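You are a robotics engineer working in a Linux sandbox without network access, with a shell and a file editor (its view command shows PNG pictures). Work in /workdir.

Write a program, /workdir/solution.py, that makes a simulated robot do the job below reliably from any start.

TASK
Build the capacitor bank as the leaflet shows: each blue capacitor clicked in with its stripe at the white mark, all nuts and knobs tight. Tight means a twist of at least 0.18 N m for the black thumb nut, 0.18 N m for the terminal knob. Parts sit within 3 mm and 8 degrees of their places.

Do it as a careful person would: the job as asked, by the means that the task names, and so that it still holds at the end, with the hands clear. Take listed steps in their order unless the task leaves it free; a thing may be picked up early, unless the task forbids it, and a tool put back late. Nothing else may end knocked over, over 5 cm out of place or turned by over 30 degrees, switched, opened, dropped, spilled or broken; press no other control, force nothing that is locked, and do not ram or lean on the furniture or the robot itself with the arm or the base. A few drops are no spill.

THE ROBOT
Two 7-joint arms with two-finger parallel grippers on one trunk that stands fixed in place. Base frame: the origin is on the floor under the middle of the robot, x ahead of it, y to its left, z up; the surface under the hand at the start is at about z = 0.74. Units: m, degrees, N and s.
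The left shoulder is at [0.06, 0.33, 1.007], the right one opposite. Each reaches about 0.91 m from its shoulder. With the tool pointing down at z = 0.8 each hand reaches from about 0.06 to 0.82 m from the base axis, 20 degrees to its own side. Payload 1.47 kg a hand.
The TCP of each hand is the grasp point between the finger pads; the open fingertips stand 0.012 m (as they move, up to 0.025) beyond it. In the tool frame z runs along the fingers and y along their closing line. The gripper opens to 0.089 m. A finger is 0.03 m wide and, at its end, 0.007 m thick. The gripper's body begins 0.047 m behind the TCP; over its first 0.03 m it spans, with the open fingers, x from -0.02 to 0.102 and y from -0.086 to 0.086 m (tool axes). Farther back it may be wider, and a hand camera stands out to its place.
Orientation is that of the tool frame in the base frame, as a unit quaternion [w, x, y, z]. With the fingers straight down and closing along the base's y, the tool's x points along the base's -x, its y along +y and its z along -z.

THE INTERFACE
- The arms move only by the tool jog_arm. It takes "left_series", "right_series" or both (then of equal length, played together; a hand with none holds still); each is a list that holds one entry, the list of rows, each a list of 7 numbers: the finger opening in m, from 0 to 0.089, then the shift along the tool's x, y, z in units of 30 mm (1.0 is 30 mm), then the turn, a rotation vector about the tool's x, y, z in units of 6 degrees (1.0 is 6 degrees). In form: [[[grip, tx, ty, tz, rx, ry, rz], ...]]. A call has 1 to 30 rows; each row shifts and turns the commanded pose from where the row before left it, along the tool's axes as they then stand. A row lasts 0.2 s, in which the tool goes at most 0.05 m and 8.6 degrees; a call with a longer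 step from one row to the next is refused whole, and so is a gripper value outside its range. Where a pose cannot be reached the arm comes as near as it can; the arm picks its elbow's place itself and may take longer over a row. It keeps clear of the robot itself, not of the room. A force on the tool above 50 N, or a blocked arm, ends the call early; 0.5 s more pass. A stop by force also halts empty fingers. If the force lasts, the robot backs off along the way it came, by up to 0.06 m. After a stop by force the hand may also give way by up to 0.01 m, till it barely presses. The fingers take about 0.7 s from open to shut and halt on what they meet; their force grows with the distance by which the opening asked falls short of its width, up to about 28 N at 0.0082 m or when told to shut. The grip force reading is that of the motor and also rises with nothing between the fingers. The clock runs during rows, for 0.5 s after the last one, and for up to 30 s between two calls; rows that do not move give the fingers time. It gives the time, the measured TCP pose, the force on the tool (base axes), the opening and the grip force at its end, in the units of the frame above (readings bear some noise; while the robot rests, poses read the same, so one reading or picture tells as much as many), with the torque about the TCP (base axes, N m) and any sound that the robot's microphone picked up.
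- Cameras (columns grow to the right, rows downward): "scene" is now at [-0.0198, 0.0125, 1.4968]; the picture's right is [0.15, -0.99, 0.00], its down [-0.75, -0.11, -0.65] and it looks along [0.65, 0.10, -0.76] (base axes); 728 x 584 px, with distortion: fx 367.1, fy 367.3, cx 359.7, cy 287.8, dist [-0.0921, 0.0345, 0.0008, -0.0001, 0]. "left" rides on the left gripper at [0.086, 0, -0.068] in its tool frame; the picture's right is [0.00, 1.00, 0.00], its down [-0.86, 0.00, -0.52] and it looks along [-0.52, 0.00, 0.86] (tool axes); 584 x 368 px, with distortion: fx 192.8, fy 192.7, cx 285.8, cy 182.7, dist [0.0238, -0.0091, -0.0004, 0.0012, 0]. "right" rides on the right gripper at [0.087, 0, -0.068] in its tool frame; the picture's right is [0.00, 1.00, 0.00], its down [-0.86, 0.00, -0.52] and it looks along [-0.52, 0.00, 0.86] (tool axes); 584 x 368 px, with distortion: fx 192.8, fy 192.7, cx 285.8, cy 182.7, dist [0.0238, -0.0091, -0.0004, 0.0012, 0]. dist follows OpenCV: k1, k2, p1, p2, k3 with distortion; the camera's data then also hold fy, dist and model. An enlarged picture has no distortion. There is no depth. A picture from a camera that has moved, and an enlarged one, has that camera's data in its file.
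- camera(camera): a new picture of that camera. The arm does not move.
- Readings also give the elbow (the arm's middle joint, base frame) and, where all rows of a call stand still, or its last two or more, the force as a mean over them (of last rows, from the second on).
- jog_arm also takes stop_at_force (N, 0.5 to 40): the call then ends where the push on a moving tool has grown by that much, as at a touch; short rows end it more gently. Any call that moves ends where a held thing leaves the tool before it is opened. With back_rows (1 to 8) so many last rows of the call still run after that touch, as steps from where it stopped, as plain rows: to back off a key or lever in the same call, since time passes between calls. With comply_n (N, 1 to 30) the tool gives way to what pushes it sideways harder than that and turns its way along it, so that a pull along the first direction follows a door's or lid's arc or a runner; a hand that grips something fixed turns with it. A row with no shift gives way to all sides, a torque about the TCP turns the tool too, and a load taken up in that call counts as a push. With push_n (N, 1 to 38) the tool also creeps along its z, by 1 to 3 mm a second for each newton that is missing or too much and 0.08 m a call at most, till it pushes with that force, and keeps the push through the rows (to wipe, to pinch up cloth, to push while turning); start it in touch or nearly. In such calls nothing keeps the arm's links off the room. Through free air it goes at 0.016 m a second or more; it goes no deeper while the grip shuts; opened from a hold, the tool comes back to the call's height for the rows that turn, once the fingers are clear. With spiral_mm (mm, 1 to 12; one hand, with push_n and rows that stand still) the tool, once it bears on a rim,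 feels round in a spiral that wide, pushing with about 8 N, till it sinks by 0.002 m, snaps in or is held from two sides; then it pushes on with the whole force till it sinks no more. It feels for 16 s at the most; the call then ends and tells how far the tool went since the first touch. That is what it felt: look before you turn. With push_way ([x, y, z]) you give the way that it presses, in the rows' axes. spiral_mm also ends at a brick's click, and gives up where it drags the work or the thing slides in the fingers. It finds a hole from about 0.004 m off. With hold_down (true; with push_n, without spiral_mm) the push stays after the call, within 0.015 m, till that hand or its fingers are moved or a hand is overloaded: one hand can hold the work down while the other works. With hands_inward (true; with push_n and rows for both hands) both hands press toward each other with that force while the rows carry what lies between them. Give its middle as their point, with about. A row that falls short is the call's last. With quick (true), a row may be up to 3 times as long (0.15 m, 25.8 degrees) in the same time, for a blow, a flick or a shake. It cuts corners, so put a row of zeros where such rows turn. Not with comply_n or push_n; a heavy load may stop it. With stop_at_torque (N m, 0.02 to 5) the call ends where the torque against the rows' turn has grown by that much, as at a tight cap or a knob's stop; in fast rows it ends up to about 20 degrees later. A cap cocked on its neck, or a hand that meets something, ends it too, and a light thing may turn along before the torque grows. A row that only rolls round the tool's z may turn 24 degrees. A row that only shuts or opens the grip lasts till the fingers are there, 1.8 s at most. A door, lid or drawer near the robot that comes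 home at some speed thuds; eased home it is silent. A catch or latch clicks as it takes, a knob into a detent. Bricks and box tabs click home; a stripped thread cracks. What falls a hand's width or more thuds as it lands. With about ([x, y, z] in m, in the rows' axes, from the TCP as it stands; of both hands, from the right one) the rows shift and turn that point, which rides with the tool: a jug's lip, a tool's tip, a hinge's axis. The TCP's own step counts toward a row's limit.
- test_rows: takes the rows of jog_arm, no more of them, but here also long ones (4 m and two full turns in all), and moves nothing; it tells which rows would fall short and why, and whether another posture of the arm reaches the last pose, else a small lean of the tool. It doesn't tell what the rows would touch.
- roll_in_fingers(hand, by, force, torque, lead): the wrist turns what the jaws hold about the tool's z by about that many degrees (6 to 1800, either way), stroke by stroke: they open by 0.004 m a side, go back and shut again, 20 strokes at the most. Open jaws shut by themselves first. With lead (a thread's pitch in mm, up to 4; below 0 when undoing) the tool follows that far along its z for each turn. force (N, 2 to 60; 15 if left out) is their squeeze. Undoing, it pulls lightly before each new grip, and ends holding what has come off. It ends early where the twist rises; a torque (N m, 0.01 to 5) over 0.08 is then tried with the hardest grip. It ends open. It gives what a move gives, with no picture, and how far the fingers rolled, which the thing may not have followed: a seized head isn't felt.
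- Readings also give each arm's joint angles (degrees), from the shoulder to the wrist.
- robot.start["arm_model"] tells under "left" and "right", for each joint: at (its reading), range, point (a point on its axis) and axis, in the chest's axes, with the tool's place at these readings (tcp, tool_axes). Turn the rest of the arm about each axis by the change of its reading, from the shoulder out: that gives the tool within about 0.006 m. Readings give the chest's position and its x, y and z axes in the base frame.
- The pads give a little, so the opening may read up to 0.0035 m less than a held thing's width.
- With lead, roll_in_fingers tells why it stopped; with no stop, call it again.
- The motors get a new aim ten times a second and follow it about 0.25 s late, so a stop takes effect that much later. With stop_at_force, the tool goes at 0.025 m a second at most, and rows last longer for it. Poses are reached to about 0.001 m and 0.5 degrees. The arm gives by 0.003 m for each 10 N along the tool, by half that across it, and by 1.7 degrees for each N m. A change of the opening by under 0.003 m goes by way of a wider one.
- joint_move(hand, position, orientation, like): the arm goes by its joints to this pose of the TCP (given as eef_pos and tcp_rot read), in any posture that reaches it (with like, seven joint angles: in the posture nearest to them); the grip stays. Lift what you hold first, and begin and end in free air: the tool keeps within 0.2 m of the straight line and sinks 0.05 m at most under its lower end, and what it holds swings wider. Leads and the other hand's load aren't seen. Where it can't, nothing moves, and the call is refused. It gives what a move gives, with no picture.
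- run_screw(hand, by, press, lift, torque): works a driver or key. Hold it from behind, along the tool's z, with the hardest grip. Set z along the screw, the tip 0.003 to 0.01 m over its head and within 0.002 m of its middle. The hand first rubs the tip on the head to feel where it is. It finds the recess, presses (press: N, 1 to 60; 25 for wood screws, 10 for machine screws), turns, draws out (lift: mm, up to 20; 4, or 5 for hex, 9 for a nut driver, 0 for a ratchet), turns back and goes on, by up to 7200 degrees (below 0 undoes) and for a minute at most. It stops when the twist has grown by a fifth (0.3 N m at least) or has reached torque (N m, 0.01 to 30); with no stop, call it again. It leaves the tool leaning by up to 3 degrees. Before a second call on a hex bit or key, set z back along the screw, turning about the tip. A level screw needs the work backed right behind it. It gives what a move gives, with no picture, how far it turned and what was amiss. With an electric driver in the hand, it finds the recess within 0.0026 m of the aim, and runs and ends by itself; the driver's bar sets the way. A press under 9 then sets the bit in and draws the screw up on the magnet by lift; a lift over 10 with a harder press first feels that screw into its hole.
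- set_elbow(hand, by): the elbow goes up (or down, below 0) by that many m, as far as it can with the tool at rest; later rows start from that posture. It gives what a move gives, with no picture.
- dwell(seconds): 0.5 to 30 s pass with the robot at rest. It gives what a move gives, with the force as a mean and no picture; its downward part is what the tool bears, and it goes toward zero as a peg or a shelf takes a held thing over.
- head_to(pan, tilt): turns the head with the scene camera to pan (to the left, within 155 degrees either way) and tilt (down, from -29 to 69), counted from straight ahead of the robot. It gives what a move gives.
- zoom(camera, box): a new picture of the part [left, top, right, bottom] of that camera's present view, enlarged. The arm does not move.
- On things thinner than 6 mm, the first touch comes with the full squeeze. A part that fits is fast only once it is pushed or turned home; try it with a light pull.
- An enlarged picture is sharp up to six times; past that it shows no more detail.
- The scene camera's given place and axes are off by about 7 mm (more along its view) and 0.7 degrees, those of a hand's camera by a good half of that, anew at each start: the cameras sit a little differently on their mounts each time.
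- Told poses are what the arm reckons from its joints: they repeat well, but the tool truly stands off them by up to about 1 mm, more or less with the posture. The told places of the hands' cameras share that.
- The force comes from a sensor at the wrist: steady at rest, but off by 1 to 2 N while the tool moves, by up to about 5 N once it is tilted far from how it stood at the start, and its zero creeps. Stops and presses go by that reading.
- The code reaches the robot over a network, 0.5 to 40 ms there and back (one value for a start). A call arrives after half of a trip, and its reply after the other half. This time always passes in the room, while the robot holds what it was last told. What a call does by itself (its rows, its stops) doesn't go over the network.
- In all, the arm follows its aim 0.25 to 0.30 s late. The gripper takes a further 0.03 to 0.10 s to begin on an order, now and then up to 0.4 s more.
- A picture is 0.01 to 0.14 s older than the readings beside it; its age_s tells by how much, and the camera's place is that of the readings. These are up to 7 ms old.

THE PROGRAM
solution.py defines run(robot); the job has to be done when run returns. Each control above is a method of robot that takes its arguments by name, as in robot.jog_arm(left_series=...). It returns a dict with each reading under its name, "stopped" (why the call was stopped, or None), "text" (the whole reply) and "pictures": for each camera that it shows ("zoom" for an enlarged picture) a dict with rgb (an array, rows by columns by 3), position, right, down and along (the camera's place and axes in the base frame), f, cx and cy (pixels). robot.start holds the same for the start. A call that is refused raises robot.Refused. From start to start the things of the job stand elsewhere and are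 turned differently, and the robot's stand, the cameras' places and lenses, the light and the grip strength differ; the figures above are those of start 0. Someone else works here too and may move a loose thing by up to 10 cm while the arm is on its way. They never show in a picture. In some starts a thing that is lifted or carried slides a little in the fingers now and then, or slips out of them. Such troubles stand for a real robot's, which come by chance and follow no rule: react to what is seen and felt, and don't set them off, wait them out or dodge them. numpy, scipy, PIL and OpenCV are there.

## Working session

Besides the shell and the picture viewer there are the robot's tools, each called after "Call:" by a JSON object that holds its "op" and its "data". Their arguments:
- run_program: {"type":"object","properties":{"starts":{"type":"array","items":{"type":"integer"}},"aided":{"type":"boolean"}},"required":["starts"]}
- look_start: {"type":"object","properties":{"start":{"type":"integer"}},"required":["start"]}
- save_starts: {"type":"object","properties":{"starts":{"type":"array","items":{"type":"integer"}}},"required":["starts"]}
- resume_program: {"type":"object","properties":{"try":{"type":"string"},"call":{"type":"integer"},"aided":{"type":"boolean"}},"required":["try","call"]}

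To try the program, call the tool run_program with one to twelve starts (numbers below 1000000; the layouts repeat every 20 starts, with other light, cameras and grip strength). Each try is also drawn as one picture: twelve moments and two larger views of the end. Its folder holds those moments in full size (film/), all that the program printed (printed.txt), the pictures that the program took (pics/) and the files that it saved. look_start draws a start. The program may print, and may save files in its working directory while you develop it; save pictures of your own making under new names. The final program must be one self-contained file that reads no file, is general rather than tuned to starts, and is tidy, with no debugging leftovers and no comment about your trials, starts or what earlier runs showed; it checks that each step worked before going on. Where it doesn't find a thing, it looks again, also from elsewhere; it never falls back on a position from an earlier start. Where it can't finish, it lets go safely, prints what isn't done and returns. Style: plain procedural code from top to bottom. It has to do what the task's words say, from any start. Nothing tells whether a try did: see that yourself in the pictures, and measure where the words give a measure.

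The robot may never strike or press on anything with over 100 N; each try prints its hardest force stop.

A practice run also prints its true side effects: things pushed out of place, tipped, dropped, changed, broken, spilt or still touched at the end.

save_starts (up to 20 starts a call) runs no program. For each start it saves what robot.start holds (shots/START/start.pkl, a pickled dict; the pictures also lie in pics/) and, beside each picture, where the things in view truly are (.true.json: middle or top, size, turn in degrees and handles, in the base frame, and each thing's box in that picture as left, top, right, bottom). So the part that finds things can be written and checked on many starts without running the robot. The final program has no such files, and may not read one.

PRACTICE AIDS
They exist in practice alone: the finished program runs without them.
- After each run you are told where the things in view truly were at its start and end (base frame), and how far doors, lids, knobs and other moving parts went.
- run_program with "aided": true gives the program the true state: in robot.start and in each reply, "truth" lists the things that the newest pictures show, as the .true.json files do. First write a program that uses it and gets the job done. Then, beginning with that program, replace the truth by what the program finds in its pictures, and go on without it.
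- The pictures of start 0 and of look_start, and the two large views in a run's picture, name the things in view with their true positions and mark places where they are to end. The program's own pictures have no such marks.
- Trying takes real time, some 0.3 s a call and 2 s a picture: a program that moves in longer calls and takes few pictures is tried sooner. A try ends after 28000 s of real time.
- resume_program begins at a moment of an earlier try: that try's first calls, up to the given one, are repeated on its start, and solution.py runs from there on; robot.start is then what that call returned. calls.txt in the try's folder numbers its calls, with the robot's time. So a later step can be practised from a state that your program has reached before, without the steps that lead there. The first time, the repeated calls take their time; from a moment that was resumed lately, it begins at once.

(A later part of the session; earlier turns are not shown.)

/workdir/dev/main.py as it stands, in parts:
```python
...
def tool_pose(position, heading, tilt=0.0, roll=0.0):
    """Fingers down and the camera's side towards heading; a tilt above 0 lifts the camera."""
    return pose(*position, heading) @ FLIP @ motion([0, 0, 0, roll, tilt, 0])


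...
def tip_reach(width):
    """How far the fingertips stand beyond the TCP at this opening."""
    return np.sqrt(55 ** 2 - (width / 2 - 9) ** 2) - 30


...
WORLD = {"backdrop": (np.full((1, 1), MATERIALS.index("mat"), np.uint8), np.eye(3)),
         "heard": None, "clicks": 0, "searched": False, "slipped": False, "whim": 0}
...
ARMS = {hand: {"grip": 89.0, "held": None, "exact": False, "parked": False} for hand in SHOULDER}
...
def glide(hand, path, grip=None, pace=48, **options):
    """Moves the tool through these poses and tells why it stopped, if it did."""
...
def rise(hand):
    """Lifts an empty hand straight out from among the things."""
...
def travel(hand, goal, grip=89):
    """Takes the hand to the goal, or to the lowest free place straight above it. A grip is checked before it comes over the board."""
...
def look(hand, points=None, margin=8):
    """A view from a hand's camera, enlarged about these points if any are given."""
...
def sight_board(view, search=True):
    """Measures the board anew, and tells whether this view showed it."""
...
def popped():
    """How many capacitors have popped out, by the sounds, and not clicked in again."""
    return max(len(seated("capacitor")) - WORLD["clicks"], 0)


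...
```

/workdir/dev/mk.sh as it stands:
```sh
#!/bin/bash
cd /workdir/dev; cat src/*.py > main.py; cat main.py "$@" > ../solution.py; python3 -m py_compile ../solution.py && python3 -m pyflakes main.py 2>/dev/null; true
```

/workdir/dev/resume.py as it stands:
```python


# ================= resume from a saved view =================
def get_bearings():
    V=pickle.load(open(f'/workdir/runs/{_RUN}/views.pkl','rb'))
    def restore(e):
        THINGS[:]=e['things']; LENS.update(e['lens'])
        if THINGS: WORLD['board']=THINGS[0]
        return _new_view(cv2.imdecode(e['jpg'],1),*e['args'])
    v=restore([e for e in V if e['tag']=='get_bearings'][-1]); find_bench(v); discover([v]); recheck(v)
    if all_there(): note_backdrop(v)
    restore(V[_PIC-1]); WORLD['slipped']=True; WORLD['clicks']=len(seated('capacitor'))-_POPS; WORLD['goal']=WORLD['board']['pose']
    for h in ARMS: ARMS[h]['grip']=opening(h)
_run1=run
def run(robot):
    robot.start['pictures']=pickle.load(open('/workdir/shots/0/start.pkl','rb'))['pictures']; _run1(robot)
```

Call:
{"op": "resume_program", "data": {"try": "040_start74", "call": 416, "aided": true}}

```text
start 74: the program ran to its end; ended at 1398 s after 169 calls; force stops 0; side effects: none; picture: runs/046_start74/film.png
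truly, at the start (base frame, m): link board middle [0.406, 0.172, 0.781], turned 92.0 degrees; hold-down strap middle [0.258, 0.105, 0.745], turned -88.0 degrees; sleeved bus bar middle [0.342, 0.466, 0.757], turned -171.0 degrees; sleeved bus bar middle [0.295, -0.112, 0.757], turned -10.0 degrees; snubber capacitor middle [0.462, -0.041, 0.757], turned 120.0 degrees; link capacitor middle [0.437, 0.415, 0.765], turned 120.0 degrees; link capacitor middle [0.712, 0.429, 0.765], turned 13.0 degrees; link capacitor middle [0.627, 0.548, 0.765], turned 53.0 degrees; link capacitor middle [0.315, 0.332, 0.765], turned -85.0 degrees; link capacitor middle [0.422, 0.489, 0.765], turned 161.0 degrees; link capacitor middle [0.551, 0.514, 0.765], turned 63.0 degrees; black thumb nut middle [0.539, 0.016, 0.748], turned 101.0 degrees; terminal knob middle [0.454, -0.259, 0.751], turned -120.0 degrees; black thumb nut middle [0.441, -0.176, 0.748], turned 46.0 degrees; terminal knob middle [0.375, -0.057, 0.751], turned -121.0 degrees; leaflet middle [0.693, 0.145, 0.873], turned -97.0 degrees
truly, at the end (base frame, m): link board middle [0.403, 0.172, 0.781], turned 91.0 degrees; hold-down strap middle [0.377, 0.172, 0.809], turned -89.0 degrees; sleeved bus bar middle [0.472, 0.101, 0.791], turned -89.0 degrees; sleeved bus bar middle [0.47, 0.246, 0.791], turned 91.0 degrees; snubber capacitor middle [0.47, 0.174, 0.772], turned 91.0 degrees; link capacitor middle [0.408, 0.12, 0.779], turned 91.0 degrees; link capacitor middle [0.407, 0.224, 0.779], turned 93.0 degrees; link capacitor middle [0.345, 0.223, 0.779], turned 91.0 degrees; link capacitor middle [0.346, 0.119, 0.779], turned 92.0 degrees; link capacitor middle [0.346, 0.171, 0.779], turned 92.0 degrees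; link capacitor middle [0.408, 0.172, 0.779], turned 91.0 degrees; black thumb nut middle [0.378, 0.08, 0.822], turned 95.0 degrees; terminal knob middle [0.471, 0.13, 0.791], turned -123.0 degrees; black thumb nut middle [0.375, 0.264, 0.822], turned 15.0 degrees; terminal knob middle [0.47, 0.216, 0.791], turned -155.0 degrees; bay fan middle [0.405, -0.918, 0.78], turned 86.0 degrees
20.6 None
20.6 None
20.6 None
The capacitor bank is built.
sim 1398.4 pics 43
```

```bash
cd /workdir/dev; cat > /tmp/x2.py <<'EOF'
_RUN='040_start74'; _PIC=106; _POPS=0
_gb=get_bearings
def get_bearings():
    _gb()
    ARMS['right']['parked']=True
    B=WORLD['board']['pose']
    for pen in (12,25,40):
        B=WORLD['board']['pose']
        a=B@tool_pose((-105,-18,50+tip_reach(0)),90); b=B@tool_pose((-52-11-9+pen,-18,50+tip_reach(0)),90)
        travel('left',a,0); glide('left',[a]); glide('left',[b,b,a]); print(pen,WORLD['clicks']); rise('left'); sight_board(look('left'))
        if popped(): break
_ph=press_home
def press_home():
    _ph(); print('popped',popped()); raise KeyboardInterrupt
EOF
./mk.sh harness.py resume.py /tmp/x2.py
```

```text
(no output)
```

Call:
{"op": "resume_program", "data": {"try": "040_start74", "call": 412, "aided": true}}

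```text
start 74: the program ran to its end; ended at 925 s after 42 calls; force stops 0; side effects: none; picture: runs/047_start74/film.png
truly, at the start (base frame, m): link board middle [0.406, 0.172, 0.781], turned 92.0 degrees; hold-down strap middle [0.258, 0.105, 0.745], turned -88.0 degrees; sleeved bus bar middle [0.342, 0.466, 0.757], turned -171.0 degrees; sleeved bus bar middle [0.295, -0.112, 0.757], turned -10.0 degrees; snubber capacitor middle [0.462, -0.041, 0.757], turned 120.0 degrees; link capacitor middle [0.437, 0.415, 0.765], turned 120.0 degrees; link capacitor middle [0.712, 0.429, 0.765], turned 13.0 degrees; link capacitor middle [0.627, 0.548, 0.765], turned 53.0 degrees; link capacitor middle [0.315, 0.332, 0.765], turned -85.0 degrees; link capacitor middle [0.422, 0.489, 0.765], turned 161.0 degrees; link capacitor middle [0.551, 0.514, 0.765], turned 63.0 degrees; black thumb nut middle [0.539, 0.016, 0.748], turned 101.0 degrees; terminal knob middle [0.454, -0.259, 0.751], turned -120.0 degrees; black thumb nut middle [0.441, -0.176, 0.748], turned 46.0 degrees; terminal knob middle [0.375, -0.057, 0.751], turned -121.0 degrees; leaflet middle [0.693, 0.145, 0.873], turned -97.0 degrees
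truly, at the end (base frame, m): link board middle [0.407, 0.191, 0.781], turned 92.0 degrees; hold-down strap middle [0.381, 0.19, 0.809], turned -88.0 degrees; sleeved bus bar middle [0.342, 0.466, 0.757], turned -171.0 degrees; sleeved bus bar middle [0.295, -0.112, 0.757], turned -10.0 degrees; snubber capacitor middle [0.462, -0.041, 0.757], turned 120.0 degrees; link capacitor middle [0.414, 0.139, 0.779], turned 92.0 degrees; link capacitor middle [0.409, 0.243, 0.779], turned 94.0 degrees; link capacitor middle [0.347, 0.241, 0.779], turned 93.0 degrees; link capacitor middle [0.352, 0.137, 0.779], turned 94.0 degrees; link capacitor middle [0.35, 0.189, 0.779], turned 93.0 degrees; link capacitor middle [0.412, 0.191, 0.779], turned 93.0 degrees; black thumb nut middle [0.385, 0.098, 0.822], turned 97.0 degrees; terminal knob middle [0.454, -0.259, 0.751], turned -120.0 degrees; black thumb nut middle [0.377, 0.282, 0.822], turned 16.0 degrees; terminal knob middle [0.375, -0.057, 0.751], turned -121.0 degrees; leaflet middle [0.693, 0.145, 0.873], turned -97.0 degrees
12 5
popped 0
given up
sim 924.7 pics 6
```

```bash
cd /workdir/dev; ./mk.sh; python3 -m pyflakes --version; python3 -m black --version; python3 -m pycodestyle --version; for n in 120 130 140; do awk -v n=$n 'length>n' main.py | wc -l; done; python3 - <<'EOF'
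import ast,re
s=open('/workdir/dev/main.py').read(); t=ast.parse(s)
names=[]
for n in t.body:
    if isinstance(n,(ast.FunctionDef,ast.ClassDef)): names.append(n.name)
    elif isinstance(n,ast.Assign): names+=[x.id for tg in n.targets for x in ast.walk(tg) if isinstance(x,ast.Name)]
    elif isinstance(n,(ast.Import,ast.ImportFrom)): names+=[a.asname or a.name for a in n.names]
print('unused',[n for n in names if len(re.findall(r'\b'+n+r'\b',s))<2])
for f in ast.walk(t):
    if isinstance(f,ast.FunctionDef):
        st={x.id for x in ast.walk(f) if isinstance(x,ast.Name) and isinstance(x.ctx,ast.Store)}|{a.arg for a in f.args.args}
        ld={x.id for x in ast.walk(f) if isinstance(x,ast.Name) and isinstance(x.ctx,ast.Load)}
        u=st-ld-{'_'}
        if u: print(f.name,u)
        sh=st&set(names)
        if sh: print('shadow',f.name,sh)
print([f.name for f in t.body if isinstance(f,ast.FunctionDef) and not ast.get_docstring(f) and f.end_lineno-f.lineno>7])
EOF
```

```text
87
34
3
unused ['run']
shadow plucking_options {'bearing'}
shadow board_goal {'shift'}
['board_solids', 'board_edges', 'rows_to', 'take', 'build', 'run']
python3.13: No module named pyflakes
python3.13: No module named black
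python3.13: No module named pycodestyle
```

```bash
cd /workdir/dev; for f in src/*.py; do awk -v f=$(basename $f | cut -c1) 'length>120{print f":"NR": "$0}' $f; done
```

```text
a:230:     return [[x + radius * c, y + radius * s, z, c, s, 0, *weights, shows] for c, s in zip(np.cos(angles), np.sin(angles))]
a:254:         rows += ring(104 * side, -33, 14.84, 2.85, LIGHTER, ANY, 10) + ring(104 * side, 84, 14.84, 2.85, LIGHTER, ANY, 10)
a:259:     return (border(-11, 34, -9.85, 9.85, 4, OTHER, ANY, 12) + ring(0, 0, 4, 3.7, OTHER, ANY, 20) + ring(22, 0, 4, 3.1, OTHER, ANY, 16)
a:281:     "nut": ring(0, 0, 16, 11.8, OTHER, ANY, 40) + ring(0, 0, 5.5, 12.9, DARKER, NEAR, 24) + ring(0, 0, 16, 3.28, HOLLOW, ANY, 32),
b:16:     dark = np.maximum(ramp(dim, 0.62, 0.48) * ramp(r, -0.66, -0.5), ramp(dim, 0.36, 0.26)) * ramp(abs(b), 0.3, 0.2) * ramp(r, 0.3, 0.15)
b:28:     view["fits"] = np.array([np.max([fit * shares[colour] for colour, fit in looks.items()], axis=0) for looks in LOOKS.values()])
b:84:     xs, ys = ((np.arange(size, dtype=np.float32) - centre) / view["f"] for size, centre in zip((width, height), view["centre"].tolist()))
b:105:     """The top of these things, grown by the margin, over each square mm of the bench. The thin studs are always grown."""
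b:149:         scope[k] = view["open"] * (1 - np.max([mask * LOOKS[other].get(colour, 0) for other, mask in expected.items()], axis=0))
b:164:         columns, rows = (view["f"] * along / depth + centre + 0.5 for along, centre in zip((x, y), view["centre"].tolist()))
b:166:         shown = (columns > 0) & (columns < width) & (rows > 0) & (rows < height) & ((depth - 3) * proof["nearness"].take(cells) < 1)
b:173:     """The pose near the seeds that fits the evidence best, and its share of what could agree, less the share of its colour round it.
b:191:     halos = [proof["gain"][MATERIALS.index(MAIN_MATERIAL[kind])][painted(proof["view"], hulls, 8) > painted(proof["view"], hulls, 3)]
b:193:     return best[0], total.max() / max(scope[0], 0.3 * covered[0]) - (kind in STOCK) * np.maximum(np.concatenate(halos + [[0]]), 0).mean()
b:240:     offset = offsets[rows, peak] + pitch * np.clip(0.5 * (before - after) / np.minimum(before - 2 * top + after, -1e-6), -0.5, 0.5)
b:282:     points = np.stack([np.outer(radii, np.cos(angles)), np.outer(radii, np.sin(angles)), np.full((len(radii), 360), 50)], -1)
b:324:     return [thing for thing in THINGS if thing["kind"] in STOCK and "seat" not in thing and kind in (None, thing["kind"])]
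b:353:     contours, _ = cv2.findContours(cv2.morphologyEx(mask, cv2.MORPH_OPEN, np.ones((5, 5))), cv2.RETR_EXTERNAL, cv2.CHAIN_APPROX_SIMPLE)
b:357:     WORLD["outline"] = cv2.boxPoints(cv2.minAreaRect(np.array([point_at(view, pixel, 0)[:2] for pixel in hull], np.float32)))
b:367:     at, share = search_pose("leaflet", seeds, [evidence(view, "leaflet", [WORLD["board"]])], (30, 30, 0, 0, 0, 8), rounds=24)
b:381:     """Follows the parts on the mat that this view shows within the radius. Forgets those that are gone, and tells whether any is."""
b:385:         if norm(middle_of(thing)[:2] - view["pose"][:2, 3]) > radius or not in_picture(view, project(view, corners_of(thing))[0]).all():
b:431:     """With every part found, notes the bench's own yellow and black marks, so that none is taken for a lost part later."""
c:26:     return frame(Rotation.from_quat([x, y, z, w]).as_matrix(), np.array(WORLD["readings"][hand + "_eef_pos"]) * 1000 - BENCH)
c:162:     bench = cv2.fillConvexPoly(np.zeros(tops.shape, np.uint8), ((WORLD["outline"] - GRID_LOW) / 15).round().astype(np.int32), 1)
c:168:     links = coo_matrix(((costs[here] + costs[there]) * norm(spots[here] - spots[there], axis=1), (here, there)), (tops.size,) * 2)
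c:186:     for vias, spin, timing in itertools.product([detour] * carrying + tracks, (turn, turn - np.copysign(360, turn)), range(4)):
c:198:         along = np.cumsum([0] + [length / (4 * count) for length in lengths for count in [int(length / 44) + 1] for _ in range(4 * count)])
c:215:             cost += danger(np.maximum(z - start[2, 3] - 21, 0), np.array([room_to_edge(spot) for spot in zip(x, y)]))[1:] @ np.diff(along)
c:222:     """An empty hand goes over everything; a held part is carried as low as is safe. One that is askew may point any way."""
c:225:         grasps = [pose(z=20, yaw=turn) @ held["grasp"] for turn in range(0, 360, 45)] if "askew" in held else [held["grasp"]]
c:226:         points = np.vstack([hand_points(round(held["width"]), 12), *placed(np.array(grasps), SKIN[held["kind"]][:, :3])])
c:256:     """Takes the hand to the goal, or to the lowest free place straight above it. A grip is checked before it comes over the board."""
c:266:     for _, leg in itertools.groupby(with_halts(arm["aim"], path), lambda at: bool(arm["held"]) and over_board(at[:3, 3], 25)):
c:274:     if not arm["exact"] or norm(miss[:3]) > 2.5 or norm(miss[3:]) > 1.2 or (not arm["held"] and abs(elbow_drift(hand)).max() > 15):
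d:24:         half = size * np.clip(((np.ptp(pixels, axis=0) / 2 + margin * LENS[hand]["f"] / depth.min()) / size).max(), 0.1, 0.5)
d:26:     picture = call("zoom", camera=hand, box=[int(value) for value in (*(middle - half), *(middle + half))])["pictures"]["zoom"]
d:31:     return new_view(picture["rgb"], camera_of(picture) @ LENS[hand]["fix"], picture["f"], (picture["cx"], picture["cy"]), cover)
d:38:     boxes = [[int(left * width), int(0.2 * height), int((left + 0.51) * width), int(0.71 * height)] for left in (0, 0.49)]
d:82:     at, share, doubt = max((fit_edges("board", board["pose"], [view], height_map(THINGS), (4, 4, 0.7, 0.1, 0.1, 1.5), windows=windows)
d:106:             at, share, _ = fit_edges("board", rough, [view], heights, (5, 5, 8, 1, 1, 2), windows=(5, 3, 2, 1, 0.6, 0.5))
d:117:         out = [(project(dict(view, pose=view["pose"] @ fixes[hand]), truly)[0] - project(view, placed(at, marks))[0]).ravel()
d:139:     seen, _, _ = fit_edges("board", WORLD["board"]["pose"], [view], height_map(THINGS), (5, 5, 8, 0.6, 0.6, 2), windows=(5, 3, 2, 2))
d:158:     at, share = search_pose("board", board_seeds(), [evidence(view, "board", loose())], (25, 25, 0, 0, 0, 10), rounds=18)
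d:201:     if share < 0.5 or (kind in THREADED and search_pose(kind, [turned_about(kind, at, 180, 0)], proofs, (2, 2, 0, 0, 0, 0))[1] > share):
d:203:     at, share, _ = fit_edges(kind, at, [view], height_map(others), (3, 3, 0.01, 0.01, 0.01, 0.01 if kind in ROUND else 3),
d:215:         at = fit_edges("capacitor", thing["pose"], [view], height_map(things_but(thing)), (1, 1, 0.01, 0.01, 0.01, 0.01))[0]
d:230:         go_and_face(hand, point, direction(turn * axis) + 15 if endwise else bearing(hand, point) + np.clip(wrap(start + turn), -150, 150))
d:233:         at, _ = search_pose(kind, [thing["pose"]] * 4 + seeds_at(kind, point, False), proofs, (8, 8, 12, 15, 15, 15), False, 20)
d:235:     at, share = max((search_pose(kind, [turned_about(kind, at, flip, yaw) for yaw in range(0, 360, 45)], proofs, (2, 2, 2, 6, 6, 8), False, 18)
d:259:         if lean_of(thing["pose"]) < 10 and on_mat(thing) and measure_upright(hand, thing, view) or measure_anyhow(hand, thing, view):
d:268:     """Measures how the held part sits in the fingers, and tells whether it could. A smaller slide than the least counts as none."""
d:277:         best = max(best, fit_edges(kind, start, [view], flat, doubt, tool[:3, :3], (2, 1, 0.6, 0.6)), key=lambda fit: fit[1])
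e:17:     "nut": {"along": 0, "tips": 2, "width": 26, "entry": 82.5, "rest": 79.8, "slack": 1.4, "force": 4, "seated tips": 3},
e:40:                 (0, 46, patch([0], range(-10, 11, 2), [*range(3, 21, 2), 27, 29, 31]), 5, patch([0], range(-9, 10, 2), [23.5])),
e:54:     spins = range(0, 360, 20) if kind in THREADED else (0, 180, 12, -12, 168, -168, 24, -24) if kind in ROUND else (0, 180)
e:58:     costs = [3 * abs((spin + 90) % 180 - 90) * (kind == "capacitor") + 60 * ("bar" in kind and spin == 0) for spin, _ in pairs]
e:65:     return not any(norm(step[:3]) < 12 and norm(step[3:]) < 18 for step in (step_of(inv(other) @ pick) for other in FAILED_PICKS))
e:77:         total = costs + 0.5 * abs(turns[0] - turns[1]) + 0.3 * abs(turns[1]) + 0.1 * abs(turns[0]) + 25 * ARMS[hand]["parked"]
e:79:         options += [(total[k], hand, k) for k in np.flatnonzero(reachable(hand, picks, 80) & reachable(hand, places, 50))]
e:84:             if way_to(hand, picks[k], places[k], {"kind": kind, "grasp": inv(grips[k]), "width": width}, others=things_but(thing)):
e:103:     costs = 90 * least / np.clip(touching.sum(1), 1, 3 * least) + 4 * np.maximum(9 - depth, 0) + 0.5 * abs(on[..., 0].mean(1))
e:114:     They are given as arrays of costs, widths, grips in the part's frame, and the tool's heights and tilts at setting down.
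e:118:     flank, another_go = (1, 0, 0) if kind in ROUND else (0, 1, 0), 20 if over_board(placed(at, [MIDDLE[kind]])[0], 30) else 250
e:152:         total = costs + 0.15 * abs(wrist_of(hand, picks)[1]) + 40 * ARMS[hand]["parked"] + RANDOM.random(len(costs)) * WORLD["whim"]
e:153:         options += [(total[k], hand, widths[k], grips[k], heights[k], tilts[k], 0) for k in np.flatnonzero(reachable(hand, picks, 85))]
e:171:     shifts = np.array([(x, depth) for x in range(-4 * span, 4 * span + 1, 3) for depth in range(-2 * span, 2 * span + 6, 2)])
e:176:         high, low, inner_high, inner_low = (np.where(beyond < rim, side * y, -1e3) for rim in (2.5, -2.5) for side in (1, -1))
e:201:     """Tool poses, as high and as tilted as the stance, that set the held part down on free mat, from where it is best taken on."""
e:204:     spots = [(x, y) for x in range(200, 760, 25) for y in range(-600, 601, 25) if room_to_edge((x, y)) > 45 + 0.4 * SIZE[kind]]
e:276:     """Lifts a part a little off the board. If the board comes along, leaves the part there: it may be in its seat after all."""
e:331:                 for place in itertools.islice(free_places(hand, held, pose(*-tool[:2, 3]) @ down, tool, None, []), skipped, skipped + 10):
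e:344:     for way, turn, tilt, aside, lift in itertools.product(board_headings(15), range(0, 360, 90), (0, 30), (0, 6, -6, 11, -11), (-2, 6)):
e:352:             gain = min(gaps[-1], 40) + 3 * min(gaps.min(), size) - 0.5 * abs(aside) - lift - 0.2 * tilt + RANDOM.random() * WORLD["whim"] / 3
e:372:             if headroom(pick, points, heights) < 0.5 or headroom(poised(thing, pick, width), points, heights) < 0.5 or not untried(pick):
e:378:             onward = (place for place in places if not reserved and direct_plan(dict(held, pose=settled(place @ held["grasp"])), seat))
e:455:         if step is not None and norm(step[:2]) < 2.5 and step[2] < 3 + 6 * (thing["kind"] in THREADED) and norm(step[3:]) < 6:
e:471:         home_in(hand, pose(*(thing["pose"] @ motion(step))[:3, 3]) @ fitting_grip(kind, heading_of(arm["aim"]), "seated tips"))
e:479:     options = [(abs(wrist_of(hand, at @ grip)[1]) + 50 * ARMS[hand]["parked"] + 200 * (not untried(at @ grip)), hand, grip)
e:480:                for hand in ARMS for grip in grips if reachable(hand, at @ grip, 50) and headroom(at @ grip, hand_points(width, 4), heights) > 0]
e:509:         grips = [pose(y=outward) @ fitting_grip("capacitor", spin, "seated tips") for spin in (0, 180, 10, -10, 170, -170)]
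e:543:     return [(kind, seat) for kind, seat in STEPS if not any(kind == other and norm(seat[:3, 3] - at) < 1 for other, at in taken)]
e:586:     grips = [tool_pose((x, y - 2.3, 16 + tip_reach(47.6)), spin) for x, y in CUPS if (x, y) not in filled for spin in (0, 180)]
e:621:         if inspect(nearest_hand(middle_of(blocking[0])), blocking[0]) and any(thing is blocking[0] for thing in in_the_way(now, goal)):
e:636:     source = inv(WORLD["board"]["pose"]) @ np.r_[np.median([middle_of(thing) for thing in loose("capacitor")], axis=0), 1]
e:645:     """Does one piece of work towards a step: clears the board, sees to a doubtful part, or finds, moves or puts in the step's own."""
e:651:     choice = sorted(strays() or loose(kind), key=lambda thing: norm(middle_of(thing) - (WORLD["board"]["pose"] @ seat)[:3, 3]))
```

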